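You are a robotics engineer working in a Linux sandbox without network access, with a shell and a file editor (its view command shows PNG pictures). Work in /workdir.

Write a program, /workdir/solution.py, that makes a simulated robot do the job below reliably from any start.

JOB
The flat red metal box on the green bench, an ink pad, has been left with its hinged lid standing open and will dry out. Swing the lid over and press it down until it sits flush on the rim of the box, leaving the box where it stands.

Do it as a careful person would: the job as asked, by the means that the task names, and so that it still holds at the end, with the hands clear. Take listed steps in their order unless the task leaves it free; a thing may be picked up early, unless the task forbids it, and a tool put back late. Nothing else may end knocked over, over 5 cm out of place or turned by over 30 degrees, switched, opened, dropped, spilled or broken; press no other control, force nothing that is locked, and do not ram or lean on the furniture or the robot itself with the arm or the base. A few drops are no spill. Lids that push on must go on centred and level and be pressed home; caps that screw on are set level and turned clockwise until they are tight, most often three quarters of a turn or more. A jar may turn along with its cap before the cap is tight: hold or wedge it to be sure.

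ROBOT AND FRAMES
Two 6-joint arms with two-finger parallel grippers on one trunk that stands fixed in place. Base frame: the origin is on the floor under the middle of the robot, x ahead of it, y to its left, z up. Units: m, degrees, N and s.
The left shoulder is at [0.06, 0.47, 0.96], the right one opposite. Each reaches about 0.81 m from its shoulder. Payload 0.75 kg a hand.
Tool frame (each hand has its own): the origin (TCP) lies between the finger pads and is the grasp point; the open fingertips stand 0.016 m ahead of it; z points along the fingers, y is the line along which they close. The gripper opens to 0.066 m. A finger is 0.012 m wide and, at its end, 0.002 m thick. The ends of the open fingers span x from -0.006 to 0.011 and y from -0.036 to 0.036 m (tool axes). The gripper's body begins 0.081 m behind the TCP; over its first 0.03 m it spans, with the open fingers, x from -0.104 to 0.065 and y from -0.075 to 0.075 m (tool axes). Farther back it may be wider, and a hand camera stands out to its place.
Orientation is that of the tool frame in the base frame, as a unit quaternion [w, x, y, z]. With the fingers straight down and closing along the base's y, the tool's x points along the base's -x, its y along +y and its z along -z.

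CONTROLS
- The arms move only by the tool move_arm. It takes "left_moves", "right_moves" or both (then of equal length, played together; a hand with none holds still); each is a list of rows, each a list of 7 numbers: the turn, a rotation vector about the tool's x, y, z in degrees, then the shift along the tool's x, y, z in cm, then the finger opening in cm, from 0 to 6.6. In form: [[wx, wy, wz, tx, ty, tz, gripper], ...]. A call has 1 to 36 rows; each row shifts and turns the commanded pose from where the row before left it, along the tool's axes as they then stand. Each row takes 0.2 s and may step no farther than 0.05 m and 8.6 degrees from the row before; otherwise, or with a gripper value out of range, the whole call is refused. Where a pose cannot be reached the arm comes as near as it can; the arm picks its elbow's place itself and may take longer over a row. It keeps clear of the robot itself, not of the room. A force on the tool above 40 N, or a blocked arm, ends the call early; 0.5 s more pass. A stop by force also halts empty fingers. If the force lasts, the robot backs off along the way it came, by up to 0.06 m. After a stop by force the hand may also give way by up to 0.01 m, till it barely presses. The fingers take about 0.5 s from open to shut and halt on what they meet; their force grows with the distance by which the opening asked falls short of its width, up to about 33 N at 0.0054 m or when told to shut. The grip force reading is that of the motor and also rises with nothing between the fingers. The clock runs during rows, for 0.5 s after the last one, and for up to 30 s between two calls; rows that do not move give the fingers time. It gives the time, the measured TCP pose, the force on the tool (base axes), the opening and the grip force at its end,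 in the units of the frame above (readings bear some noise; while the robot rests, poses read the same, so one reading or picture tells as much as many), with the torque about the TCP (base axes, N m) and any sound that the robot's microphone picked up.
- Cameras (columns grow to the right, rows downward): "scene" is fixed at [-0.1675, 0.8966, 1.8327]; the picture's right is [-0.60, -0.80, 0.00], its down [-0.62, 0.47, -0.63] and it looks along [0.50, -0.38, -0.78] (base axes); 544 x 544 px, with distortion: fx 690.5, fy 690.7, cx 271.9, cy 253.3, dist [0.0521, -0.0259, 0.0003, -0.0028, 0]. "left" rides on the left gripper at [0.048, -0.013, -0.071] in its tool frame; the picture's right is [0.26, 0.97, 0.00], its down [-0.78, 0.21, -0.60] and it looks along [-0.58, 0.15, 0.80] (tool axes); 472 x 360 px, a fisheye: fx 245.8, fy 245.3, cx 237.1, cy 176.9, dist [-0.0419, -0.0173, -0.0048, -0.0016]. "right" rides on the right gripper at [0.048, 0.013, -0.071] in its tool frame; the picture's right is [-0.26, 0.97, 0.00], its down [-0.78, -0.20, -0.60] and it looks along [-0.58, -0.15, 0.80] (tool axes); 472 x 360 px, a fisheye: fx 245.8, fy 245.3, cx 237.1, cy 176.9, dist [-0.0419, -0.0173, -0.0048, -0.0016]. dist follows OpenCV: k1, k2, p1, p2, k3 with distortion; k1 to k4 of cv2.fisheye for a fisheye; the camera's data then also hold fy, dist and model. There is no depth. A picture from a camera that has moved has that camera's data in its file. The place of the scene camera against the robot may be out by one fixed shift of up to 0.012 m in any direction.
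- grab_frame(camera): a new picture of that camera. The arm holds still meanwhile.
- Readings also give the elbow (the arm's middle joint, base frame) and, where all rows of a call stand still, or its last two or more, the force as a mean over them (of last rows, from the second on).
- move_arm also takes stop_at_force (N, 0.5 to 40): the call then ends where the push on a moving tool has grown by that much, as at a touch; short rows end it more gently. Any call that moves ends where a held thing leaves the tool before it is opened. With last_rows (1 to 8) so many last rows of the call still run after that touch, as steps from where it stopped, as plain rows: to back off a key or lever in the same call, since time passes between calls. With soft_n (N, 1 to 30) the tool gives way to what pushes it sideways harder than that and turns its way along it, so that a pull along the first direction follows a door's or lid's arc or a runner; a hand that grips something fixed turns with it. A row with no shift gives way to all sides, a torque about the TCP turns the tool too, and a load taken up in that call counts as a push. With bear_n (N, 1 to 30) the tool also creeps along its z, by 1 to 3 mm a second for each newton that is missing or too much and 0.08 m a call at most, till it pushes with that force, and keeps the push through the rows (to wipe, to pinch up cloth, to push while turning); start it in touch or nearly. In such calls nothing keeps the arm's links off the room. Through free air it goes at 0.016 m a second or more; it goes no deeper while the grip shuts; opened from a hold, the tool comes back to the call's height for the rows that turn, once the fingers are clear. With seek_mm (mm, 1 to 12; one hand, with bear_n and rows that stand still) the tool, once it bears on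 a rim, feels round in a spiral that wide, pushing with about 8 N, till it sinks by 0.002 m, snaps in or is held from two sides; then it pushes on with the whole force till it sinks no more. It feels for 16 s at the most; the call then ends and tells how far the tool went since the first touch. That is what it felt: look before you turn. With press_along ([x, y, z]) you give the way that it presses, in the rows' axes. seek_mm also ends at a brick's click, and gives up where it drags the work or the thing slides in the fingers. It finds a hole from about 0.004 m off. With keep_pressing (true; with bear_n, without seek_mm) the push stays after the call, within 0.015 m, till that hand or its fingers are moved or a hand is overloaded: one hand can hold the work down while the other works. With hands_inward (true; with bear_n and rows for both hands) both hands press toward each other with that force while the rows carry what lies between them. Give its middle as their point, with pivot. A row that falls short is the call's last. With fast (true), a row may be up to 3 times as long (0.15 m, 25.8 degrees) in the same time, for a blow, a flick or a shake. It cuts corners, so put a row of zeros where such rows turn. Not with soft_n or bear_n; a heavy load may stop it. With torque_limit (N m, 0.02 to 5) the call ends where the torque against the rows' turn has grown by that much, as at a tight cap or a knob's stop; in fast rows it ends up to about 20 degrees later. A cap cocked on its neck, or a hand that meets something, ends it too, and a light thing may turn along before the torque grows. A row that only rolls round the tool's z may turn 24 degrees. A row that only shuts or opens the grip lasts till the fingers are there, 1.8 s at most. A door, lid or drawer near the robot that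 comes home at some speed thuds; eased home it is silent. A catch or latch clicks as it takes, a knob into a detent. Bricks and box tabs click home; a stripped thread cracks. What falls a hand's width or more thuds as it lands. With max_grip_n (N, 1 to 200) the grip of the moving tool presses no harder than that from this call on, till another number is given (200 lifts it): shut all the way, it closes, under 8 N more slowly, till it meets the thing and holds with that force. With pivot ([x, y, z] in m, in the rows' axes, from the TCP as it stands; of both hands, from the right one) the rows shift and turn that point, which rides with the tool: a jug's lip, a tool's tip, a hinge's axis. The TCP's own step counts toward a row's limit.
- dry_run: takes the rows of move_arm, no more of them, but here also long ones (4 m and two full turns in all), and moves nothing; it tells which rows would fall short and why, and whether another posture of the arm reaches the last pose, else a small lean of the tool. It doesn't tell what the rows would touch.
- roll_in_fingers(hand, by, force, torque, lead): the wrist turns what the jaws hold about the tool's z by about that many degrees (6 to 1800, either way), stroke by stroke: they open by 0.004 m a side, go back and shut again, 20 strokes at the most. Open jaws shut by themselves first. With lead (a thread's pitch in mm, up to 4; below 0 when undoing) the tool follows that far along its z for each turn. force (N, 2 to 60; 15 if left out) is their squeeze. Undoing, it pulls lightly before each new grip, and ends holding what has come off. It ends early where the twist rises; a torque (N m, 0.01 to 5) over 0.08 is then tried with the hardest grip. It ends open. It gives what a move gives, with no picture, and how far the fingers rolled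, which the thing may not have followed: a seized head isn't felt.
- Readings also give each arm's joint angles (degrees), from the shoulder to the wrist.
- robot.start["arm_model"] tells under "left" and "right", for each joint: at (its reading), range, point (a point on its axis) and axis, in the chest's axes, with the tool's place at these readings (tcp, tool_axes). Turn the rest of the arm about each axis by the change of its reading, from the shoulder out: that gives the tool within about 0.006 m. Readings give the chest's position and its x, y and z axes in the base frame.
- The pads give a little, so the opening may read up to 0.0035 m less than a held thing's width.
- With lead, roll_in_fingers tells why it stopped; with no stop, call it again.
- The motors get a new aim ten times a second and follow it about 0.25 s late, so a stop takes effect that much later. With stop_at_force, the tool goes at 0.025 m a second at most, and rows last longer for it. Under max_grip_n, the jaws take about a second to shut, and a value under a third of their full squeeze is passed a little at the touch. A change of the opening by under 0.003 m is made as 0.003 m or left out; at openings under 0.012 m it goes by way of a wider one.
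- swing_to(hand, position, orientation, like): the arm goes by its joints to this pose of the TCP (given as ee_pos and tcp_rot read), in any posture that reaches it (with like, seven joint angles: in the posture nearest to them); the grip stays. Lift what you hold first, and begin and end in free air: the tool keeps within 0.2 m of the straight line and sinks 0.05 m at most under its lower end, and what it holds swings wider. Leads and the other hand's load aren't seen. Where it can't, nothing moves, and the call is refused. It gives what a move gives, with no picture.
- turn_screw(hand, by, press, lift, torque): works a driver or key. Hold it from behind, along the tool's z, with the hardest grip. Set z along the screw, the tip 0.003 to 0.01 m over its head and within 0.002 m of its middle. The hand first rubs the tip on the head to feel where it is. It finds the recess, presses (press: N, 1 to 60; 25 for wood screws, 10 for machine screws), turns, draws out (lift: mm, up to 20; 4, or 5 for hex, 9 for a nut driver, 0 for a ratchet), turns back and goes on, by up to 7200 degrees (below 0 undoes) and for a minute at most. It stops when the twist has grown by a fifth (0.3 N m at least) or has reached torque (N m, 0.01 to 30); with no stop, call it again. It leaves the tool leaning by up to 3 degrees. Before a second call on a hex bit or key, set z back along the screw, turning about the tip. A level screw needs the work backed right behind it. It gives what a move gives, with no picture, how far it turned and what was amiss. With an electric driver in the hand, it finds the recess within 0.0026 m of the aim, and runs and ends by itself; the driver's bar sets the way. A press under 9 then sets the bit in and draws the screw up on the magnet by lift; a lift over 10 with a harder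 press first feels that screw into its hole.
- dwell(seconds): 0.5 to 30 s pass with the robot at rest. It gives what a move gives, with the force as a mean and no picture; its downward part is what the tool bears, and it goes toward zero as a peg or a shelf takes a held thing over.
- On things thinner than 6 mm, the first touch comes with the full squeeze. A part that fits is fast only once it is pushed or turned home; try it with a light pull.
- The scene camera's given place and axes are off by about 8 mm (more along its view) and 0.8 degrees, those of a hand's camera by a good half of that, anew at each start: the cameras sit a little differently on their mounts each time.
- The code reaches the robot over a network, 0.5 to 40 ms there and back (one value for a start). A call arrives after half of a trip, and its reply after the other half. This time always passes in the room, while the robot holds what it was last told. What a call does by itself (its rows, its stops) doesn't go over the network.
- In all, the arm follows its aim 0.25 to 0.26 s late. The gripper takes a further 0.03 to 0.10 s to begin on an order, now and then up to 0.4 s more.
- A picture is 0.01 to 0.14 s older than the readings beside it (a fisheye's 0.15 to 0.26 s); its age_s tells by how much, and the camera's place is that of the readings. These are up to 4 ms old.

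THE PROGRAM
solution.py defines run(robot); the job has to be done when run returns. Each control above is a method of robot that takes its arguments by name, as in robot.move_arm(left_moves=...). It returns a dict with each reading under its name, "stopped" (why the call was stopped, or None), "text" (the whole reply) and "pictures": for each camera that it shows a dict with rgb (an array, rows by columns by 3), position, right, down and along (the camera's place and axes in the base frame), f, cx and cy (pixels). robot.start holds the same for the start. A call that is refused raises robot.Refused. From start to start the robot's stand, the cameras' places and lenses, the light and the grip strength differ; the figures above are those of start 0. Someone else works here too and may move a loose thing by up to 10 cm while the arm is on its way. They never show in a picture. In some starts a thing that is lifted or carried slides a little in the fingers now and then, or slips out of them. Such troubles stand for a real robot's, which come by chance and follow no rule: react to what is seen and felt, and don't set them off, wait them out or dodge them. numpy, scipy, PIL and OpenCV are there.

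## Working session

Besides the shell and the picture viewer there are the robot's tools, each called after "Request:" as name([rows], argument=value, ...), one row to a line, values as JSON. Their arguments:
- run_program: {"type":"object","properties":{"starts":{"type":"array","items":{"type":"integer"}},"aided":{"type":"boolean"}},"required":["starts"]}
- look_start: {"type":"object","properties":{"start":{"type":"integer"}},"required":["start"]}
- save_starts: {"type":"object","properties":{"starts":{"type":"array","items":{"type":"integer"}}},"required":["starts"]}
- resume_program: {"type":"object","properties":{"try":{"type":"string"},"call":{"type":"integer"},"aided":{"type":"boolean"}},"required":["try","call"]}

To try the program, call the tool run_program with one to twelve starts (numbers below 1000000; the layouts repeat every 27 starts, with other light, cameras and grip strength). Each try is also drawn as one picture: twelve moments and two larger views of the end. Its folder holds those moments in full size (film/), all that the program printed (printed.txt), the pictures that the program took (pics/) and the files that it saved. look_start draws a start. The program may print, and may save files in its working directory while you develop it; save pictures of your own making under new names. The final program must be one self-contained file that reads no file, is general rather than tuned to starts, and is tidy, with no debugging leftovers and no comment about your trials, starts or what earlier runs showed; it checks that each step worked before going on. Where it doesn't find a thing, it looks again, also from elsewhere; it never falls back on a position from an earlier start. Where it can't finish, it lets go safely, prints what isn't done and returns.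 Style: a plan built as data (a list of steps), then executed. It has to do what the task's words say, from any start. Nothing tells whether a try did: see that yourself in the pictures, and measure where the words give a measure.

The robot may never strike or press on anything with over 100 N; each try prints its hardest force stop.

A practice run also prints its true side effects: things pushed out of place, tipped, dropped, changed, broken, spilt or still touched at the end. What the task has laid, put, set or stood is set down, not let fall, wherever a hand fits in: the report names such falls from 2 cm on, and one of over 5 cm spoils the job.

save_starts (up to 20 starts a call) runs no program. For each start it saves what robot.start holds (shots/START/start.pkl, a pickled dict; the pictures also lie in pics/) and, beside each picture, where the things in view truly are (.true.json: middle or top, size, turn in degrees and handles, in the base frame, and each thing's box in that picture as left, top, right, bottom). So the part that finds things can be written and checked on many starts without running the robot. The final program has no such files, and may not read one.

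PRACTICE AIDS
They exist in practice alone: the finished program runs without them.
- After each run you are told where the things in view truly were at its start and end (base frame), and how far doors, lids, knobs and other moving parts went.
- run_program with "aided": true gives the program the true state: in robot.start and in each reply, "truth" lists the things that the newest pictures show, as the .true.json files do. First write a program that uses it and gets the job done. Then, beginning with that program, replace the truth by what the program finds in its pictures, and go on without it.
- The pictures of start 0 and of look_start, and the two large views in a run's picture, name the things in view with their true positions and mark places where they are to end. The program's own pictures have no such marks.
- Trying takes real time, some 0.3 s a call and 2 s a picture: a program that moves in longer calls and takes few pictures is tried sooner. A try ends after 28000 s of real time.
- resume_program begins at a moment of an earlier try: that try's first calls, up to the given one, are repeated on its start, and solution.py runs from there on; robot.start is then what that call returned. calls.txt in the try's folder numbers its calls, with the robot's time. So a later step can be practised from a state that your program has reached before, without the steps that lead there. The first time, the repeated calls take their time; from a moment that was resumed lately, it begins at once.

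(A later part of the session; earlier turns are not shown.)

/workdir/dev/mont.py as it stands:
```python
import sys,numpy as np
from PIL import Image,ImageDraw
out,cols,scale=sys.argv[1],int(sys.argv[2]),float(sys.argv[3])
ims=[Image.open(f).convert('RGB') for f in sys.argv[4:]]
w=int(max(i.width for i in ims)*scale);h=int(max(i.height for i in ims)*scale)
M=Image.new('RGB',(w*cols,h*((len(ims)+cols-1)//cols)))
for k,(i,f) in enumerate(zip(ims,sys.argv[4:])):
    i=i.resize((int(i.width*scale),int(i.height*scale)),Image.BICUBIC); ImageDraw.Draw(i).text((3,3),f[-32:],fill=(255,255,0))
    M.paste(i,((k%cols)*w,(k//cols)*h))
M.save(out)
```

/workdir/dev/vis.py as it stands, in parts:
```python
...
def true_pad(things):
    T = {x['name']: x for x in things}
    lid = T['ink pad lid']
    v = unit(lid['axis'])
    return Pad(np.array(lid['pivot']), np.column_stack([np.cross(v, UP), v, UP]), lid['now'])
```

```bash
cd /workdir; cat > main.py <<'E'
"""Shut the hinged lid of the red ink pad without shifting the box."""
from dataclasses import dataclass

import cv2
import numpy as np
from scipy.ndimage import map_coordinates
from scipy.spatial.transform import Rotation

UP = np.array([0.0, 0.0, 1.0])

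# The pad's shape in metres: origin mid-hinge, x to the back, y along the hinge, z up, lid shut.
BASE = (False, np.array([-0.074, -0.055, -0.0077]), np.array([-0.002, 0.055, -0.001]))
LID = (True, np.array([-0.0745, -0.055, 0.0005]), np.array([-0.002, 0.055, 0.0105]))
TAB = (True, np.array([-0.0825, -0.014, 0.0088]), np.array([-0.0745, 0.014, 0.0105]))
PARTS = (BASE, LID, TAB)
MIDDLE = np.array([-0.038, 0.0, 0.0])
BENCH_LEVEL = 0.77

FINGER_AHEAD = 0.016
WRIST_BEHIND = 0.200
UPPER_ARM, FOREARM = 0.306, 0.300
EASY_REACH = 0.56
OPEN, SHUT = 0.066, 0.0
SLACK_RISING, SLACK_SINKING = 2.1, -0.4


def unit(vector):
    return np.asarray(vector, float) / np.linalg.norm(vector)


def flat(vector):
    return np.asarray(vector, float) * [1, 1, 0]


def turn(degrees):
    return Rotation.from_rotvec(degrees, degrees=True).as_matrix()


def turn_of(matrix):
    return Rotation.from_matrix(matrix).as_rotvec(degrees=True)


class Setback(Exception):
    """A step did not have the effect it should have had."""


# ---------------------------------------------------------------- seeing

@dataclass(frozen=True)
class Pad:
    hinge: np.ndarray
    axes: np.ndarray
    angle: float

    def place(self, points, on_lid=False):
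        points = np.asarray(points, float)
        swung = points @ turn([0, self.angle, 0]).T
        return self.hinge + np.where(np.asarray(on_lid)[..., None], swung, points) @ self.axes.T

    def nudged(self, step):
        return Pad(self.hinge + step[:3] / 1000, turn(step[3:6]) @ self.axes, self.angle + step[6])

    def levelled(self, about):
        fix = Rotation.align_vectors([UP], [self.axes[:, 2]])[0].as_matrix()
        return Pad(about + fix @ (self.hinge - about), fix @ self.axes, self.angle)


class View:
    def __init__(self, picture):
        self.origin = np.array(picture["position"], float)
        self.axes = np.array([picture[key] for key in ("right", "down", "along")], float)
        self.focal = np.array([picture["f"], picture.get("fy", picture["f"])])
        self.centre = np.array([picture["cx"], picture["cy"]])
        self.dist = np.array(picture["dist"], float)
        self.fisheye = picture["model"] == "fisheye"
        self.rgb = picture["rgb"]
        r, g, b = cv2.split(cv2.GaussianBlur(picture["rgb"].astype(np.float32), (0, 0), 0.7))
        self.redness = r - g
        self.red = (r - np.maximum(g, b) > 0.17 * r + 8) & (np.abs(g - b) < 0.5 * (r - np.minimum(g, b)))
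        self.green = g - r > 0.12 * g + 2
        self.dark = ~self.red & ~self.green & (np.maximum(r, g) < 95)

    def project(self, points):
        local = (points - self.origin) @ self.axes.T
        if self.fisheye:
            side = np.maximum(np.hypot(local[:, 0], local[:, 1]), 1e-9)
            theta = np.minimum(np.arctan2(side, local[:, 2]), 1.35)
            bent = theta * np.polyval([*self.dist[::-1], 1], theta ** 2)
            image = local[:, :2] * (bent / side)[:, None]
        else:
            k1, k2, p1, p2, k3 = self.dist
            x, y = np.clip(local[:, :2] / np.maximum(local[:, 2:], 1e-3), -1, 1).T
            r2 = x * x + y * y
            gain = np.polyval([k3, k2, k1, 1], r2)
            image = np.column_stack([x * gain + 2 * p1 * x * y + p2 * (r2 + 2 * x * x),
                                     y * gain + 2 * p2 * x * y + p1 * (r2 + 2 * y * y)])
        return image * self.focal + self.centre

    def on_level(self, pixel, height):
        image = ((np.asarray(pixel, float) - self.centre) / self.focal).reshape(1, 1, 2)
        undistort = cv2.fisheye.undistortPoints if self.fisheye else cv2.undistortPoints
        ray = np.array([*undistort(image, np.eye(3), self.dist).ravel(), 1.0]) @ self.axes
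        return self.origin + ray * (height - self.origin[2]) / min(ray[2], -1e-3)


def sample(image, pixels, outside=0):
    return map_coordinates(image, [pixels[..., 1], pixels[..., 0]], order=int(image.dtype.kind == "f"), cval=outside)


def silhouette(view, pad):
    mask = np.zeros(view.red.shape, np.uint8)
    grid = np.array(np.meshgrid(*[(0, 0.5, 1)] * 3)).reshape(3, -1).T
    for on_lid, low, high in PARTS:
        pixels = view.project(pad.place(low + grid * (high - low), on_lid))
        cv2.fillConvexPoly(mask, cv2.convexHull(np.round(pixels * 8).astype(np.int32)), 1, shift=3)
    return mask


def outline(view, pad):
    found = []
    for on_lid, low, high in PARTS:
        eye = (view.origin - pad.hinge) @ pad.axes @ turn([0, pad.angle * on_lid, 0])
        facing = np.array([eye < low, eye > high])
        for k in range(3):
            i, j = (k + 1) % 3, (k + 2) % 3
            count = max(1, round((high[k] - low[k]) / 0.003))
            for a, b in ((0, 0), (0, 1), (1, 0), (1, 1)):
                if facing[a, i] != facing[b, j]:
                    share = np.zeros((count, 3))
                    share[:, i], share[:, j], share[:, k] = a, b, (np.arange(count) + 0.5) / count
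                    found += [(low + s * (high - low), on_lid, np.eye(3)[k], (low + high) / 2) for s in share]
    local, on_lid, direction, middle = map(np.array, zip(*found))
    pixels = view.project(pad.place(local, on_lid))
    along = view.project(pad.place(local + 1e-4 * direction, on_lid)) - pixels
    inward = view.project(pad.place(local + 0.01 * (middle - local), on_lid)) - pixels
    normal = along[:, ::-1] * [1, -1] / (np.linalg.norm(along, axis=1, keepdims=True) + 1e-12)
    normal *= -np.sign((normal * inward).sum(axis=1))[:, None]
    mask = silhouette(view, pad)
    outer = sample(mask, pixels + 2 * normal) + sample(mask, pixels + 4 * normal) == 0
    return local[outer], on_lid[outer], pixels[outer], normal[outer]


def red_edges(view, pixels, normal, span):
    offsets = np.arange(-span - 2, span + 2.01, 0.5)
    spots = pixels[:, None] + normal[:, None] * offsets[:, None]
    redness, red, dark = sample(view.redness, spots), sample(view.red, spots), sample(view.dark, spots, 1)
    fall = redness[:, :-2] - redness[:, 2:]
    valid = red[:, :-8] & ~red[:, 8:] & ~dark[:, 8:]
    best = np.argmax(fall[:, 3:-3] * valid, axis=1)
    rows = np.arange(len(best))
    before, peak, after = (fall[rows, best + k] for k in (2, 3, 4))
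    fine = np.clip(0.5 * (before - after) / np.minimum(before - 2 * peak + after, -1e-3), -1, 1)
    return offsets[best + 4] + 0.5 * fine, valid[rows, best] & (peak > 5)


def fit(view, pad, doubt, spans=(10, 10, 6, 6, 4, 3, 2, 2)):
    prior = np.diag(1 / np.array(doubt, float) ** 2)
    total = np.zeros(7)
    for span in spans:
        local, on_lid, pixels, normal = outline(view, pad)
        gap, found = red_edges(view, pixels, normal, span)
        if found.sum() < 20:
            return pad, 0.0
        slope = np.column_stack([((view.project(pad.nudged(0.01 * e).place(local, on_lid)) - pixels) * normal).sum(axis=1)
                                 for e in np.eye(7)]) / 0.01
        step = np.zeros(7)
        for _ in range(4):
            weight = found / (1 + ((gap - slope @ step) / (0.3 * span)) ** 2)
            step = np.linalg.solve(slope.T @ (slope * weight[:, None]) + prior, slope.T @ (weight * gap) - prior @ total)
        pad, total = pad.nudged(step), total + step
    matched = (found & (np.abs(gap - slope @ step) < 1.2)).sum()
    in_sight = (found | ~sample(view.dark, pixels + 2 * normal, 1)).sum()
    mask = silhouette(view, pad)
    around = cv2.dilate(mask, np.ones((21, 21))) > mask
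    inside = view.red[mask > 0].sum()
    overlap = inside / max(1, inside + view.green[mask > 0].sum() + view.red[around].sum())
    return pad, overlap * matched / max(in_sight, 0.4 * len(pixels))


def search(view, height, plausible):
    joined = cv2.morphologyEx(view.red.astype(np.uint8), cv2.MORPH_CLOSE, np.ones((7, 7)))
    count, labels, stats, centroids = cv2.connectedComponentsWithStats(joined)
    results = []
    for n in range(1, count):
        x, y, width, depth, area = stats[n]
        middle = view.on_level(centroids[n], height)
        area = area * (np.linalg.norm(middle - view.origin) / view.focal[0]) ** 2
        if not (0.0015 < area < 0.03 and plausible(middle)):
            continue
        margin = int(0.6 * max(width, depth))
        evidence = np.where(labels == n, 0.9, -0.1 - view.green).astype(np.float32)
        evidence = np.pad(evidence, margin)[y:y + depth + 2 * margin, x:x + width + 2 * margin]
        guesses = []
        for angle in (0, 40, 75, 110):
            matches = []
            for heading in range(0, 360, 15):
                axes = turn([0, 0, heading])
                mask = silhouette(view, Pad(middle - axes @ MIDDLE, axes, angle))
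                left, top, w, h = cv2.boundingRect(mask)
                if 0 < h <= evidence.shape[0] and 0 < w <= evidence.shape[1]:
                    shape = mask[top:top + h, left:left + w].astype(np.float32)
                    _, score, _, (dx, dy) = cv2.minMaxLoc(cv2.matchTemplate(evidence, shape, cv2.TM_CCORR))
                    moved = view.on_level(centroids[n] + [x - margin + dx - left, y - margin + dy - top], height)
                    matches.append((score, Pad(moved - axes @ MIDDLE, axes, angle)))
            guesses += sorted(matches, key=lambda match: -match[0])[:4]
        results += [fit(view, pad, (30, 30, 20, 3, 3, 10, 15)) for _, pad in guesses]
    return max(results, key=lambda result: result[1], default=(None, 0.0))


# ---------------------------------------------------------------- moving

class Arm:
    def __init__(self, robot, side):
        self.robot, self.side, self.reading = robot, side, robot.start
        self.shoulder = np.array(robot.start["chest position"]) + robot.start["arm_model"][side]["point"][1]
        self.goal = self.aim = self.pose
        self.opening = self.reading[side + "_width"]
        self.slack = 0.0
        self.trim = np.zeros(3)

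    @property
    def pose(self):
        w, x, y, z = self.reading[self.side + "_tcp_rot"]
        return np.array(self.reading[self.side + "_ee_pos"]), Rotation.from_quat([x, y, z, w]).as_matrix()

    def stretch(self, pose):
        return pose[0] - WRIST_BEHIND * pose[1][:, 2] - self.shoulder

    def elevation(self, pose):
        wrist = self.stretch(pose)
        length = np.linalg.norm(wrist)
        bend = (UPPER_ARM ** 2 + length ** 2 - FOREARM ** 2) / (2 * UPPER_ARM * length)
        return np.degrees(np.arcsin(wrist[2] / length) + np.arccos(min(bend, 1.0)))

    def command(self, pose):
        lift = turn(self.slack * unit(np.cross(self.stretch(pose), UP)))
        return self.shoulder + lift @ (pose[0] + self.trim - self.shoulder), lift @ pose[1]

    def rows_to(self, aim, step):
        (start, axes), self.aim = self.aim, aim
        shift, spin = aim[0] - start, turn_of(axes.T @ aim[1])
        count = max(1, int(np.ceil(max(np.linalg.norm(shift) / step, np.linalg.norm(spin) / 8))))
        return [[*(spin / count), *(100 * shift / count @ axes @ turn(spin * n / count)), 100 * self.opening]
                for n in range(count)]

    def play(self, rows, **options):
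        heard = ""
        for first in range(0, len(rows), 36):
            part = [[float(value) for value in row] for row in rows[first:first + 36]]
            self.reading = self.robot.move_arm(**{self.side + "_moves": part}, **options)
            heard += str(self.reading.get("heard", ""))
            LOG(self, "move")
            if self.reading["stopped"]:
                self.goal = self.aim = self.pose
                self.slack, self.trim = 0.0, np.zeros(3)
                raise Setback(f"the {self.side} arm was stopped: {self.reading['stopped']}")
        return heard

    def still(self, count):
        return [[0, 0, 0, 0, 0, 0, 100 * self.opening]] * count

    def move(self, *poses, step=0.03, opening=None):
        if opening is not None:
            self.opening = opening
        rows = []
        for position, axes in poses:
            start, start_axes = self.goal
            spin = turn_of(start_axes.T @ axes)
            count = max(1, int(np.ceil(max(np.linalg.norm(position - start) / step, np.linalg.norm(spin) / 6))))
            for share in np.arange(1, count + 1) / count:
                goal = start + share * (position - start), start_axes @ turn(share * spin)
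                rise = self.elevation(goal) - self.elevation(self.goal)
                slack = self.slack if abs(rise) < 0.05 else SLACK_RISING if rise > 0 else SLACK_SINKING
                if slack != self.slack:
                    self.slack = slack
                    rows += self.rows_to(self.command(self.goal), 0.03)
                self.goal = goal
                rows += self.rows_to(self.command(goal), 0.045)
        return self.play(rows + self.still(2))

    def miss(self):
        return self.goal[0] - self.pose[0]

    def outward(self, point):
        return unit(flat(point - self.shoulder))

    def pointing(self, tip, least_lean=0):
        outward = self.outward(tip)
        for lean in np.radians(np.arange(least_lean, 61)):
            z, y = outward * np.sin(lean) - UP * np.cos(lean), np.cross(UP, outward)
            pose = tip - FINGER_AHEAD * z, np.column_stack([np.cross(y, z), y, z])
            if np.linalg.norm(self.stretch(pose)) < EASY_REACH:
                break
        return pose


# ---------------------------------------------------------------- the job

class Job:
    def __init__(self, robot):
        self.robot = robot
        self.arms = [Arm(robot, side) for side in ("left", "right")]
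        self.arm = self.pad = None

    def view(self, camera):
        reply = self.robot.grab_frame(camera=camera)
        LOG(self.arm, "grab", reply)
        return View(reply["pictures"][camera])

    def in_reach(self, point):
        return min(np.linalg.norm(point - arm.shoulder) for arm in self.arms) < 0.9

    def find(self):
        pad, quality = search(self.view("scene"), BENCH_LEVEL, self.in_reach)
        SEEN("scene", pad, quality)
        if quality < 0.5:
            raise Setback("the ink pad is not in sight")
        self.pad = pad
        self.arm, idle = sorted(self.arms, key=lambda arm: np.linalg.norm(pad.hinge - arm.shoulder))
        position, axes = idle.goal
        if np.linalg.norm(flat(position - pad.hinge)) < 0.45:
            idle.move((idle.shoulder + idle.outward(position) * 0.30 + UP * 0.08, axes))

    def look(self):
        arm = self.arm
        middle = self.pad.place(MIDDLE)
        arm.move(arm.pointing(middle - arm.outward(middle) * 0.09 + UP * 0.125), opening=OPEN)
        pad, quality = search(self.view(arm.side), middle[2], lambda point: np.linalg.norm(point - middle) < 0.2)
        SEEN("look", pad, quality, arm)
        if quality < 0.6:
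            raise Setback("the hand camera does not find the ink pad")
        self.pad = pad.levelled(arm.pose[0])

    def track(self, name):
        pad, quality = fit(self.view(self.arm.side), self.pad, (15, 15, 15, 4, 4, 4, 10), (30, 30, 20, 14, 10, 6, 4, 3, 2, 2))
        SEEN(name, pad, quality, self.arm)
        if quality < 0.5:
            raise Setback("the ink pad is no longer where it was")
        self.pad = pad.levelled(self.arm.pose[0])

    def straddling(self, axes=None):
        """The pose with the open fingers on either side of the lid's free edge."""
        pad, arm = self.pad, self.arm
        back, along = pad.axes[:, 0], pad.axes[:, 1]
        side = along * np.sign(along @ (arm.shoulder - pad.hinge))
        edge = pad.place([TAB[1][0], 0, TAB[2][2]], True)

        def pose(axes):
            y, z = axes[:, 1] * np.sign(axes[:, 1] @ back), axes[:, 2]
            return edge + y * (0.014 - OPEN / 2) + z * (0.032 / -z[2] - FINGER_AHEAD) + side * 0.015, axes

        if axes is not None:
            return pose(axes)
        for share in np.linspace(0, 1.6, 33):
            ahead, aside = np.radians([22 * share, min(42 * share, 45)])
            z = unit(back * np.tan(ahead) - side * np.tan(aside) - UP)
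            x = unit(side - z * (side @ z))
            found = pose(np.column_stack([x, np.cross(z, x), z]))
            if np.linalg.norm(arm.stretch(found)) < EASY_REACH:
                break
        print("lean", np.degrees([ahead, aside]).round())
        return found

    def straddle(self):
        arm = self.arm
        position, axes = self.straddling()
        arm.move((position + UP * 0.065, axes))
        self.track("hover")
        arm.move((self.straddling(axes)[0] + UP * 0.04, axes), step=0.012)
        self.track("low")
        arm.trim += 0.8 * arm.miss()
        arm.move(self.straddling(axes), step=0.008)
        self.track("astride")

    def swing(self):
        arm = self.arm
        position, axes = arm.goal
        back = self.pad.axes[:, 0]
        for ahead, up in STROKE:
            arm.move((position - back * ahead + UP * up, axes), step=0.006)
            if WATCH: self.view(arm.side)
        arm.move((arm.goal[0] + UP * 0.05, axes))
        arm.trim[:] = 0

    def press(self):
        arm = self.arm
        spot = self.pad.place([-0.052, 0, LID[2][2]], True)
        position, axes = arm.pointing(spot)
        arm.move((position + UP * 0.05, axes), opening=SHUT)
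        arm.move((position + UP * 0.012, axes), step=0.01)
        self.view(arm.side)
        for force in (4, 8, 12, 16, 20):
            heard = arm.play(arm.still(8), bear_n=force, press_along=[float(v) for v in -UP @ axes])
            print("press", force, heard, arm.reading["text"].split("\n")[:2])
        arm.play(arm.rows_to((arm.aim[0] + UP * 0.06, arm.aim[1]), 0.01))
        arm.goal = arm.aim = arm.pose

    def inspect(self):
        arm = self.arm
        middle = self.pad.place(MIDDLE)
        arm.move(arm.pointing(middle - arm.outward(middle) * 0.065 + UP * 0.05, 10), opening=OPEN)
        self.track("inspect")


STROKE = ((0.015, 0.008), (0.03, 0.016), (0.05, 0.018), (0.07, 0.016), (0.09, 0.012), (0.125, 0.008))
WATCH = True


def run(robot):
    job = Job(robot)
    try:
        for step in (job.find, job.look, job.straddle, job.swing, job.look, job.inspect, job.press, job.look, job.inspect):
            print("--", step.__name__)
            step()
    finally:
        DUMP()
E
cat > dev/logtail.py <<'E'


import pickle
np.set_printoptions(precision=1, suppress=True, linewidth=170)
_L = []
_T = {}
def LOG(arm, kind, reply=None):
    r = reply or arm.reading
    T = {x['name']: x for x in r.get('truth', [])}
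    _T.update(T)
    lid = T.get('ink pad lid', {})
    _L.append(dict(kind=kind, reply=r, side=arm and arm.side, reading=arm and arm.reading, goal=arm and arm.goal, aim=arm and arm.aim))
    if kind == 'move':
        print(f"  {arm.side[0]} t{r['t']} err", -arm.miss() * 1000, 'sl', arm.slack, 'F', r[arm.side + '_force'], 'q', np.array(r[arm.side + '_joint angles'])[[0, 1, 3, 4, 5, 6]].round().astype(int),
              'lid', lid.get('now'), lid.get('pivot'), T.get('ink pad', {}).get('tilt'), r.get('heard', ''), r['stopped'] or '')
def SEEN(name, pad, quality, arm=None):
    _L[-1].update(name=name, quality=quality, pad=pad and (pad.hinge, pad.axes, pad.angle))
    lid = _T.get('ink pad lid')
    if pad is None:
        print('  SEEN', name, None); return
    lv = pad.levelled(arm.pose[0]) if arm else pad
    txt = f"  SEEN {name} q{quality:.2f} angle {pad.angle:.1f} hinge {(lv.hinge*1000).round()} tilt {turn_of(pad.axes @ lv.axes.T)[:2]} head {turn_of(lv.axes)[2]:.1f}"
    if lid:
        v = unit(lid['axis']); A = np.column_stack([np.cross(v, UP), v, UP])
        txt += f" | true {lid['now']} d(u,v,z) {(lv.hinge - lid['pivot']) @ A * 1000} dyaw {turn_of(lv.axes @ A.T)[2]:.1f}"
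    print(txt)
def DUMP():
    pickle.dump(_L, open('log.pkl', 'wb'))
E
cat main.py dev/logtail.py > solution.py
cat > dev/t_search.py <<'E'
import sys,time; sys.path.insert(0,'.'); sys.path.insert(0,'dev')
from main import *
import pickle,json,os
from vis import true_pad
np.set_printoptions(precision=1,suppress=True,linewidth=170)
ok=lambda p:min(np.linalg.norm(p-[0.06,s,0.96]) for s in(.47,-.47))<0.9
for i in sorted(map(int,os.listdir('shots'))):
    s=pickle.load(open(f'shots/{i}/start.pkl','rb')); tp=true_pad(json.load(open(f'shots/{i}/pics/000_scene.true.json'))['things'])
    t=time.time(); v=View(s['pictures']['scene']); pad,q=search(v,BENCH_LEVEL,ok); t=time.time()-t
    if pad is None: print(i,'none'); continue
    d=(pad.hinge-tp.hinge)*1000; r=turn_of(pad.axes@tp.axes.T)
    if '-v' in sys.argv or q<0.85 or abs(r).max()>4 or abs(d).max()>35: print(i,round(t,2),round(q,2),d,r,round(pad.angle,1))
E
python3 dev/t_search.py
```

```text
3 0.5 0.84 [ 7.4 -7.9 14.1] [-0.3 -9.4  0. ] 124.0
15 0.49 0.74 [-15.9  -9.9   7.5] [-0.  -0.6  0.7] 111.1
16 0.42 0.79 [ 7.4 -1.3  0.6] [-2.3  9.1  2. ] -10.3
18 0.43 0.83 [-5.9 -7.5 -4.8] [-0.   0.2 -0.5] 110.0
21 0.53 0.85 [ -2.6 -11.8   5. ] [-0.6 -1.2 -0.5] 112.3
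22 0.43 0.84 [-20.2   8.    1.5] [-0.8  0.1  0.1] 110.7
25 0.51 0.79 [  6.1   6.  -11.9] [ 0.8  0.1 -1.1] 110.1
32 0.52 0.84 [ 3.4 -4.2 11. ] [ 1.3 -8.7 -1.5] 124.1
38 0.58 0.89 [-1.4 -1.6 10.6] [ 0.  -6.4 -0.4] 119.3
```

Request:
run_program(starts=[19,8,6], aided=true)

```text
start 19: the program ran to its end; ended at 52 s after 40 calls; force stops 0; side effects: none; picture: runs/005_start19/film.png
truly, at the start (base frame, m): ink pad lid middle [0.56, 0.01, 0.803], turned to 110.4 degrees (shut 0.0, open 120.0); ink pad middle [0.5, 0.012, 0.765], turned -92.0 degrees
truly, at the end (base frame, m): ink pad lid middle [0.497, 0.014, 0.775], turned to -0.0 degrees (shut 0.0, open 120.0); ink pad middle [0.498, 0.014, 0.765], turned -92.0 degrees; tape strip middle [0.668, -0.166, 0.76], turned -92.0 degrees
truly, parts that move: ink pad lid turns from 0 (shut) to 120 (open) degrees: 110.4 at the start, -0 to 110.4 on the way, -0 at the end
13.3, -11.1, -9.9] q [  44   38   93   81   16 -132] lid 38.4 [0.538, 0.011, 0.768] 0  
  l t25.8 err [ 1.6  4.1 -1. ] sl 2.1 F [1.7, -2.0, -9.2] q [  44   32   93   61   18 -112] lid 38.4 [0.538, 0.011, 0.768] 0  
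-- look
  l t29.4 err [-1.6 -0.5 -0.6] sl -0.4 F [-17.6, 18.8, -4.2] q [46 40 57  0 81  0] lid 38.4 [0.538, 0.011, 0.768] 0  
  SEEN look q0.99 angle 37.7 hinge [537.   3. 769.] tilt [-1.7  1.1] head -3.0 | true 38.4 d(u,v,z) [-1.1 -8.4  0.6] dyaw -1.3
-- inspect
  l t31.4 err [-1.2 -1.6  3.8] sl -0.4 F [4.3, -3.8, 6.1] q [47 44 64  0 61  0] lid 38.4 [0.538, 0.011, 0.768] 0  
  SEEN inspect q0.93 angle 38.1 hinge [537.   5. 770.] tilt [-1.5  0.6] head -2.7 | true 38.4 d(u,v,z) [-1.1 -6.2  2.1] dyaw -1.0
-- press
  l t33.0 err [-3.6  1.3 -3.2] sl -0.4 F [-18.0, 18.0, 1.2] q [46 48 54  0 56  0] lid 38.4 [0.538, 0.011, 0.768] 0  
  l t34.7 err [ 0.2 -2.5  4. ] sl -0.4 F [2.1, -2.5, 5.6] q [46 50 55  0 51  0] lid 38.4 [0.538, 0.011, 0.768] 0  
  l t36.9 err [  0.3  -2.7 -19.3] sl -0.4 F [3.2, -4.5, 5.1] q [46 52 56  0 48  0] lid 3.7 [0.538, 0.011, 0.768] 0  
press 4  ['t: 36.9', 'left_ee_pos: [0.4983, 0.0083, 0.8178]']
  l t39.0 err [  1.8  -4.3 -37.1] sl -0.4 F [-5.0, 4.5, 11.6] q [46 54 57  0 46  0] lid 2.3 [0.539, 0.011, 0.768] 0  
press 8  ['t: 39.0', 'left_ee_pos: [0.4998, 0.0067, 0.8]']
  l t41.2 err [  4.3  -6.8 -37.8] sl -0.4 F [-5.5, 5.2, 16.3] q [46 54 57  0 44  0] lid 1.9 [0.539, 0.01, 0.768] 0  
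press 12  ['t: 41.2', 'left_ee_pos: [0.5023, 0.0042, 0.7993]']
  l t43.3 err [  4.6  -7.3 -39.1] sl -0.4 F [-12.4, 13.2, 18.7] q [46 54 57  0 44  0] lid -0.0 [0.539, 0.01, 0.768] 0 click 
press 16 click ['t: 43.3', 'left_ee_pos: [0.5026, 0.0037, 0.798]']
  l t45.5 err [  6.3  -9.2 -39.1] sl -0.4 F [-18.0, 18.6, 23.5] q [46 54 57  0 43  0] lid -0.0 [0.539, 0.01, 0.768] 0  
press 20  ['t: 45.5', 'left_ee_pos: [0.5043, 0.0018, 0.798]']
  l t47.2 err [ -4.1   2.8 -38.8] sl -0.4 F [-0.7, 0.0, -6.4] q [46 54 56  0 49  0] lid -0.0 [0.537, 0.013, 0.768] 0  
-- look
  l t49.4 err [ 1.9 -0.8 18.1] sl 2.1 F [6.4, -6.2, -6.5] q [46 38 57  0 80  0] lid -0.0 [0.537, 0.013, 0.768] 0  
  SEEN look q0.92 angle -3.6 hinge [540.   6. 774.] tilt [-1.8  3.2] head -3.1 | true -0.0 d(u,v,z) [ 2.8 -7.1  6.3] dyaw -1.4
-- inspect
  l t51.6 err [ 1.6 -3.1 22.6] sl -0.4 F [3.8, -4.2, 5.9] q [46 42 64  0 62  0] lid -0.0 [0.537, 0.013, 0.768] 0  
  SEEN inspect q0.91 angle -5.4 hinge [537.   7. 776.] tilt [-1.1  3.3] head -2.8 | true -0.0 d(u,v,z) [-0.1 -6.3  7.9] dyaw -1.1

start 8: the program ran to its end; ended at 49 s after 39 calls; force stops 0; side effects: none; picture: runs/005_start8/film.png
truly, at the start (base frame, m): ink pad lid middle [0.639, 0.679, 0.803], turned to 110.4 degrees (shut 0.0, open 120.0); module holder middle [0.438, 1.036, 0.775], turned -45.0 degrees
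truly, at the end (base frame, m): ink pad lid middle [0.594, 0.638, 0.775], turned to -0.0 degrees (shut 0.0, open 120.0); ink pad middle [0.594, 0.639, 0.765], turned -48.0 degrees; tape strip middle [0.839, 0.627, 0.76], turned -48.0 degrees; round sticker middle [0.83, 0.705, 0.76], turned 22.0 degrees; module holder middle [0.438, 1.036, 0.775], turned -45.0 degrees
truly, parts that move: ink pad lid turns from 0 (shut) to 120 (open) degrees: 110.4 at the start, -0 to 110.4 on the way, -0 at the end
2] lid 5.9 [0.623, 0.665, 0.768] 0  
  l t23.9 err [ 1.1 -0.5  2.8] sl 2.1 F [0.1, 0.5, -9.4] q [-22  25  95  24  44 -88] lid 2.9 [0.623, 0.665, 0.768] 0  
-- look
  l t27.6 err [-2.7  2.3 -4.5] sl -0.4 F [-17.0, -3.6, -2.0] q [-18  28  82  -1  71   0] lid 2.9 [0.623, 0.665, 0.768] 0  
  SEEN look q0.98 angle 0.8 hinge [629. 669. 767.] tilt [-1.9  1.8] head 42.2 | true 2.9 d(u,v,z) [ 7.2 -1.2 -1.5] dyaw -0.0
-- inspect
  l t29.6 err [-1.8  1.9  0.1] sl -0.4 F [3.2, 0.2, 5.8] q [-18  32  90  -1  49   0] lid 2.9 [0.623, 0.665, 0.768] 0  
  SEEN inspect q0.92 angle -2.2 hinge [627. 670. 766.] tilt [-2.2  1.7] head 42.0 | true 2.9 d(u,v,z) [ 6.1  0.8 -1.8] dyaw -0.2
-- press
  l t30.9 err [-4.5  3.5 -6.5] sl -0.4 F [-23.4, -6.6, 0.1] q [-18  48  58  -1  74   0] lid 2.9 [0.623, 0.665, 0.768] 0  
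  l t32.6 err [-2.1  4.1 -2.8] sl -0.4 F [4.2, -0.2, 5.0] q [-18  51  59  -1  70   0] lid 2.9 [0.623, 0.665, 0.768] 0  
  l t34.8 err [-1.3  4.2 -9.5] sl -0.4 F [2.4, -0.4, 9.1] q [-18  52  59  -1  69   0] lid -0.0 [0.623, 0.665, 0.768] 0 click 
press 4 click ['t: 34.8', 'left_ee_pos: [0.5868, 0.6389, 0.7933]']
  l t36.9 err [-1.1  4.3 -9.6] sl -0.4 F [-0.2, -0.8, 12.3] q [-18  52  59  -1  69   0] lid -0.0 [0.623, 0.665, 0.768] 0  
press 8  ['t: 36.9', 'left_ee_pos: [0.587, 0.639, 0.7932]']
  l t39.0 err [-0.9  4.4 -9.8] sl -0.4 F [-4.1, -2.5, 15.8] q [-18  52  59  -1  69   0] lid -0.0 [0.623, 0.665, 0.768] 0  
press 12  ['t: 39.0', 'left_ee_pos: [0.5872, 0.6391, 0.793]']
  l t41.1 err [ -1.    4.7 -10.2] sl -0.4 F [1.7, 0.3, 20.1] q [-18  52  59  -1  69   0] lid -0.0 [0.623, 0.665, 0.768] 0  
press 16  ['t: 41.1', 'left_ee_pos: [0.5871, 0.6394, 0.7926]']
  l t43.2 err [ -0.7   4.8 -10.3] sl -0.4 F [-1.0, -0.9, 23.6] q [-18  52  59  -1  69   0] lid -0.0 [0.624, 0.665, 0.768] 0  
press 20  ['t: 43.2', 'left_ee_pos: [0.5874, 0.6395, 0.7925]']
  l t45.1 err [-11.3   1.5   5.3] sl -0.4 F [0.2, 0.4, -8.8] q [-18  51  58  -1  74   0] lid -0.0 [0.623, 0.665, 0.768] 0  
-- look
  l t47.1 err [ 4.4  3.2 23.2] sl 2.1 F [18.7, 5.0, -1.5] q [-18  25  80   0  72  -1] lid -0.0 [0.623, 0.665, 0.768] 0  
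  SEEN look q0.91 angle -4.9 hinge [633. 671. 769.] tilt [-2.4  2.3] head 41.6 | true -0.0 d(u,v,z) [11.2 -2.4  1.2] dyaw -0.5
-- inspect
  l t49.2 err [ 6.4  3.7 24.5] sl -0.4 F [1.1, 1.8, 5.8] q [-18  30  87   0  50  -1] lid -0.0 [0.623, 0.665, 0.768] 0  
  SEEN inspect q0.83 angle -6.0 hinge [630. 671. 768.] tilt [-2.6  2.4] head 41.9 | true -0.0 d(u,v,z) [ 9.4  0.1 -0.3] dyaw -0.2

start 6: the program ran to its end; ended at 48 s after 39 calls; force stops 0; side effects: none; picture: runs/005_start6/film.png
truly, at the start (base frame, m): ink pad lid middle [0.57, -0.721, 0.803], turned to 110.4 degrees (shut 0.0, open 120.0); ink pad middle [0.532, -0.675, 0.765], turned -141.0 degrees
truly, at the end (base frame, m): ink pad lid middle [0.532, -0.674, 0.775], turned to -0.0 degrees (shut 0.0, open 120.0); ink pad middle [0.532, -0.675, 0.765], turned -141.0 degrees; tape strip middle [0.509, -0.919, 0.76], turned -141.0 degrees; round sticker middle [0.588, -0.913, 0.76], turned -71.0 degrees; torn foam tray middle [0.45, -1.09, 0.767], turned -144.0 degrees
truly, parts that move: ink pad lid turns from 0 (shut) to 120 (open) degrees: 110.4 at the start, -0 to 110.4 on the way, -0 at the end
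0.768] 0  
  r t22.9 err [ 1.9 -1.7  1.1] sl 2.1 F [-2.5, 0.5, -9.0] q [-22  25  90   0  65 -62] lid 3.6 [0.557, -0.705, 0.768] 0  
-- look
  r t26.0 err [3.6 0.8 4.7] sl 2.1 F [17.5, -7.3, -2.1] q [-24  18  95   0  66   0] lid 3.6 [0.557, -0.705, 0.768] 0  
  SEEN look q1.00 angle 1.3 hinge [ 557. -710.  767.] tilt [2.6 3.1] head -50.2 | true 3.6 d(u,v,z) [ 3.9 -2.6 -0.5] dyaw 0.1
-- inspect
  r t28.3 err [2.  2.  2.2] sl -0.4 F [3.5, -0.9, 5.5] q [-24  24 103   0  44   0] lid 3.6 [0.557, -0.705, 0.768] 0  
  SEEN inspect q0.91 angle -2.3 hinge [ 555. -708.  770.] tilt [3.1 4.4] head -51.0 | true 3.6 d(u,v,z) [ 0.8 -3.   1.7] dyaw -0.7
-- press
  r t29.7 err [-2.   2.1 -3.6] sl -0.4 F [-18.3, 7.9, 0.4] q [-23  37  78   0  66   0] lid 3.6 [0.557, -0.705, 0.768] 0  
  r t31.4 err [ 1.2  1.  -1.8] sl -0.4 F [-8.2, 3.9, 2.9] q [-23  41  78   0  61   0] lid 3.6 [0.557, -0.705, 0.768] 0  
  r t33.6 err [  2.6   0.3 -10.7] sl -0.4 F [-6.2, 3.9, 11.1] q [-23  42  78   0  60   0] lid 2.2 [0.557, -0.705, 0.768] 0  
press 4  ['t: 33.6', 'left_ee_pos: [0.2853, -0.0485, 0.9414]']
  r t35.8 err [  2.7   0.3 -11. ] sl -0.4 F [-7.2, 3.1, 12.4] q [-23  42  78   0  60   0] lid 2.0 [0.557, -0.705, 0.768] 0  
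press 8  ['t: 35.8', 'left_ee_pos: [0.2853, -0.0485, 0.9414]']
  r t37.9 err [  2.6   0.4 -12.9] sl -0.4 F [-6.3, 1.2, 17.6] q [-23  42  78   0  60   0] lid -0.0 [0.557, -0.705, 0.768] 0 click 
press 12 click ['t: 37.9', 'left_ee_pos: [0.2853, -0.0485, 0.9414]']
  r t40.0 err [  2.8   0.3 -13.1] sl -0.4 F [-1.1, 1.2, 20.0] q [-23  42  78   0  60   0] lid -0.0 [0.557, -0.705, 0.768] 0  
press 16  ['t: 40.0', 'left_ee_pos: [0.2853, -0.0485, 0.9414]']
  r t42.1 err [  3.    0.2 -13.2] sl -0.4 F [-6.3, 2.4, 23.0] q [-23  42  78   0  60   0] lid -0.0 [0.557, -0.705, 0.768] 0  
press 20  ['t: 42.1', 'left_ee_pos: [0.2853, -0.0485, 0.9414]']
  r t44.1 err [-7.3  4.8  7.7] sl -0.4 F [-2.4, 2.6, -9.2] q [-23  40  78   1  66   0] lid -0.0 [0.557, -0.705, 0.768] 0  
-- look
  r t46.0 err [ 3.8 -2.7 24. ] sl 2.1 F [17.0, -6.2, -1.5] q [-24  15  95   0  67   0] lid -0.0 [0.557, -0.705, 0.768] 0  
  SEEN look q0.95 angle -0.3 hinge [ 555. -706.  762.] tilt [1.  1.6] head -49.9 | true -0.0 d(u,v,z) [-0.1 -2.4 -5.7] dyaw 0.4
-- inspect
  r t48.2 err [ 7.9 -2.8 20.7] sl -0.4 F [4.4, -1.8, 5.3] q [-24  22 104   0  42   0] lid -0.0 [0.557, -0.705, 0.768] 0  
  SEEN inspect q0.92 angle -1.6 hinge [ 557. -709.  765.] tilt [2.2 3.2] head -50.4 | true -0.0 d(u,v,z) [ 2.8 -2.6 -3.1] dyaw -0.1
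```

```bash
cd /workdir; for s in 19 8 6; do echo == $s; head -22 runs/005_start$s/printed.txt | cut -c1-190; done; ls runs/005_start19/pics | grep png | tr '\n' ' '; P=runs/005_start19/pics; python3 dev/mont.py dev/a.png 4 0.85 $(ls $P/*_left.png | tail -n +2)
```

```text
== 19
-- find
  SEEN scene q0.99 angle 110.2 hinge [530.  20. 758.] tilt [0. 0.] head -1.8 | true 110.4 d(u,v,z) [ -7.9   8.9 -10. ] dyaw -0.1
  r t2.8 err [-0.3 -1.4  8.1] sl 2.1 F [5.6, 11.9, 5.2] q [ 60 -12 105   0  86  60] lid 110.4 [0.538, 0.011, 0.768] 0  
-- look
  l t5.5 err [-0.5  0.1  0.4] sl -0.4 F [-17.3, 18.9, -2.9] q [46 40 60  0 80  0] lid 110.4 [0.538, 0.011, 0.768] 0  
  SEEN look q0.98 angle 111.3 hinge [532.   3. 767.] tilt [-1.8 -1.1] head -2.7 | true 110.4 d(u,v,z) [-6.2 -8.2 -0.8] dyaw -1.0
-- straddle
lean [26. 45.]
  l t9.9 err [-3.6 -2.  -2.6] sl -0.4 F [-19.7, 14.0, 4.5] q [ 38  52  55  39  35 -90] lid 110.4 [0.538, 0.011, 0.768] 0  
  SEEN hover q0.92 angle 111.5 hinge [536.  13. 775.] tilt [-0.5 -2.2] head -1.4 | true 110.4 d(u,v,z) [-2.1  1.7  6.9] dyaw 0.3
  l t11.3 err [-2.  -3.3  3.7] sl -0.4 F [5.5, -3.6, 5.5] q [ 36  52  57  42  34 -95] lid 110.4 [0.538, 0.011, 0.768] 0  
  SEEN low q0.97 angle 111.3 hinge [537.  14. 775.] tilt [-0.4 -2.2] head -1.3 | true 110.4 d(u,v,z) [-1.3  2.6  6.9] dyaw 0.5
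  l t13.3 err [-0.4 -0.8 -1.3] sl -0.4 F [-2.3, 2.1, 5.8] q [  36   57   58   48   31 -102] lid 110.4 [0.538, 0.011, 0.768] 0  
  SEEN astride q0.81 angle 111.7 hinge [539.  13. 775.] tilt [-0.5 -2.3] head -1.5 | true 110.4 d(u,v,z) [0.5 2.  7.4] dyaw 0.2
-- swing
  l t15.3 err [ 1.8  1.3 -2.6] sl 2.1 F [22.2, -15.1, -9.4] q [  36   54   63   50   29 -104] lid 110.4 [0.538, 0.011, 0.768] 0  
  l t16.9 err [ 2.5  1.9 -1.2] sl 2.1 F [22.0, -14.4, -8.6] q [  37   50   68   52   28 -106] lid 104.7 [0.538, 0.011, 0.768] 0  
  l t18.7 err [ 2.8  1.2 -1.1] sl 2.1 F [19.2, -12.9, -8.2] q [  39   47   74   56   25 -110] lid 90.1 [0.538, 0.011, 0.768] 0  
  l t20.5 err [ 2.7  0.7 -0.7] sl 2.1 F [16.9, -13.1, -8.7] q [  40   44   80   62   22 -114] lid 75.7 [0.538, 0.011, 0.768] 0  
  l t22.3 err [2.3 1.2 1. ] sl 2.1 F [15.7, -11.5, -9.6] q [  42   42   85   68   20 -121] lid 59.8 [0.538, 0.011, 0.768] 0  
  l t24.4 err [3.2 0.8 3. ] sl 2.1 F [13.3, -11.1, -9.9] q [  44   38   93   81   16 -132] lid 38.4 [0.538, 0.011, 0.768] 0  
  l t25.8 err [ 1.6  4.1 -1. ] sl 2.1 F [1.7, -2.0, -9.2] q [  44   32   93   61   18 -112] lid 38.4 [0.538, 0.011, 0.768] 0  
== 8
-- find
  SEEN scene q0.97 angle 109.9 hinge [622. 660. 765.] tilt [0. 0.] head 42.2 | true 110.4 d(u,v,z) [-4.1 -2.8 -3. ] dyaw 0.1
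-- look
  l t4.6 err [-1.3  3.  -2.7] sl -0.4 F [-7.5, -1.7, 1.6] q [-17  26  82  -1  72   0] lid 110.4 [0.623, 0.665, 0.768] 0  
  SEEN look q0.98 angle 110.1 hinge [623. 666. 757.] tilt [-0.2 -1.9] head 41.3 | true 110.4 d(u,v,z) [  0.9   0.5 -10.7] dyaw -0.8
-- straddle
lean [12. 23.]
  l t8.6 err [-2.4  1.4 -6.9] sl -0.4 F [-22.0, -12.1, -0.3] q [-27  48  55  20  62 -85] lid 110.4 [0.623, 0.665, 0.768] 0  
  SEEN hover q0.98 angle 111.3 hinge [627. 664. 764.] tilt [ 0.7 -1.4] head 41.7 | true 110.4 d(u,v,z) [ 2.3 -4.  -4.2] dyaw -0.4
  l t10.0 err [-4.7  3.  -8.2] sl -0.4 F [-20.7, -9.3, 2.0] q [-26  50  54  21  61 -85] lid 110.4 [0.623, 0.665, 0.768] 0  
  SEEN low q0.96 angle 111.6 hinge [627. 664. 764.] tilt [ 0.7 -1.6] head 41.7 | true 110.4 d(u,v,z) [ 2.6 -3.5 -4. ] dyaw -0.4
  l t11.9 err [1.2 1.2 3.1] sl -0.4 F [4.2, 1.8, 3.6] q [-26  54  54  21  57 -86] lid 110.4 [0.623, 0.665, 0.768] 0  
  SEEN astride q0.95 angle 111.4 hinge [628. 665. 764.] tilt [ 0.8 -1.7] head 41.9 | true 110.4 d(u,v,z) [ 3.4 -3.5 -3.7] dyaw -0.3
-- swing
  l t13.7 err [1.2 0.4 1.8] sl 2.1 F [23.8, 12.8, -4.3] q [-26  49  61  22  55 -87] lid 110.4 [0.623, 0.665, 0.768] 0  
  l t15.2 err [1.4 1.2 4.4] sl 2.1 F [23.9, 11.1, -4.2] q [-25  45  66  22  53 -87] lid 105.0 [0.623, 0.665, 0.768] 0  
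  l t16.9 err [2.4 1.5 6.6] sl 2.1 F [20.7, 10.2, -4.2] q [-25  41  74  23  50 -88] lid 91.5 [0.623, 0.665, 0.768] 0  
  l t18.7 err [2.1 2.3 4.6] sl 2.1 F [19.6, 9.6, -5.0] q [-24  38  80  24  46 -89] lid 74.7 [0.623, 0.665, 0.768] 0  
  l t20.4 err [2.8 0.5 6.7] sl 2.1 F [18.4, 8.8, -5.2] q [-23  35  86  25  43 -91] lid 55.0 [0.623, 0.665, 0.768] 0  
  l t22.5 err [3.7 0.6 6.6] sl 2.1 F [16.3, 7.0, -4.9] q [-22  30  96  28  38 -92] lid 5.9 [0.623, 0.665, 0.768] 0  
  l t23.9 err [ 1.1 -0.5  2.8] sl 2.1 F [0.1, 0.5, -9.4] q [-22  25  95  24  44 -88] lid 2.9 [0.623, 0.665, 0.768] 0  
-- look
== 6
-- find
  SEEN scene q0.97 angle 109.9 hinge [ 568. -697.  779.] tilt [0. 0.] head -50.8 | true 110.4 d(u,v,z) [ 0.8 13.5 11.3] dyaw -0.6
-- look
  r t3.5 err [-2.5  6.2 -3.9] sl -0.4 F [-15.0, 6.3, -0.9] q [-22  18  93   0  69   0] lid 110.4 [0.557, -0.705, 0.768] 0  
  SEEN look q0.98 angle 110.1 hinge [ 551. -704.  760.] tilt [-0.4  0. ] head -49.9 | true 110.4 d(u,v,z) [-4.6 -3.3 -8.5] dyaw 0.4
-- straddle
lean [0. 0.]
  r t7.1 err [-0.5  2.6 -6.1] sl -0.4 F [-24.9, 13.8, -3.0] q [-28  47  52   0  82 -68] lid 110.4 [0.557, -0.705, 0.768] 0  
  SEEN hover q0.97 angle 112.2 hinge [ 557. -705.  762.] tilt [-0.6  0.2] head -49.9 | true 110.4 d(u,v,z) [-0.4 -0.2 -5.6] dyaw 0.3
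  r t8.7 err [-2.2  3.3 -4.1] sl -0.4 F [-22.3, 11.2, 0.9] q [-28  50  50   0  80 -68] lid 110.4 [0.557, -0.705, 0.768] 0  
  SEEN low q0.95 angle 112.7 hinge [ 556. -705.  763.] tilt [-0.9 -0.1] head -50.0 | true 110.4 d(u,v,z) [-0.8 -0.3 -5.2] dyaw 0.3
  r t10.7 err [ 2.8 -0.8  2.3] sl -0.4 F [2.0, -0.9, 5.2] q [-28  53  51   0  76 -68] lid 110.4 [0.557, -0.705, 0.768] 0  
  SEEN astride q0.95 angle 111.8 hinge [ 557. -706.  763.] tilt [-0.5  0.1] head -50.0 | true 110.4 d(u,v,z) [ 0.9 -0.9 -4.8] dyaw 0.2
-- swing
  r t12.5 err [ 2.7 -3.3  3. ] sl 2.1 F [22.4, -11.9, -3.6] q [-27  49  57   0  74 -68] lid 110.4 [0.557, -0.705, 0.768] 0  
  r t14.1 err [ 3.4 -2.7  5.1] sl 2.1 F [24.3, -13.0, -2.9] q [-27  45  62   0  73 -67] lid 106.2 [0.557, -0.705, 0.768] 0  
  r t15.8 err [ 3.3 -2.8  4.9] sl 2.1 F [22.6, -11.6, -3.1] q [-26  41  70   0  69 -66] lid 91.0 [0.557, -0.705, 0.768] 0  
  r t17.6 err [ 4.3 -4.   5.2] sl 2.1 F [21.4, -10.1, -3.3] q [-25  38  76   0  66 -65] lid 72.7 [0.557, -0.705, 0.768] 0  
  r t19.4 err [ 4.  -3.8  4.8] sl 2.1 F [19.1, -8.7, -3.6] q [-24  35  83   0  63 -64] lid 52.6 [0.557, -0.705, 0.768] 0  
  r t21.6 err [ 4.  -2.8  6.3] sl 2.1 F [18.1, -7.6, -4.7] q [-22  30  92   0  58 -62] lid 3.6 [0.557, -0.705, 0.768] 0  
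  r t22.9 err [ 1.9 -1.7  1.1] sl 2.1 F [-2.5, 0.5, -9.0] q [-22  25  90   0  65 -62] lid 3.6 [0.557, -0.705, 0.768] 0  
-- look
000_left.png 000_right.png 000_scene.png 001_scene.png 005_left.png 007_left.png 010_left.png 012_left.png 014_left.png 017_left.png 019_left.png 021_left.png 024_left.png 026_left.png 030_left.png 032_left.png 036_left.png 046_left.png 048_left.png 
```

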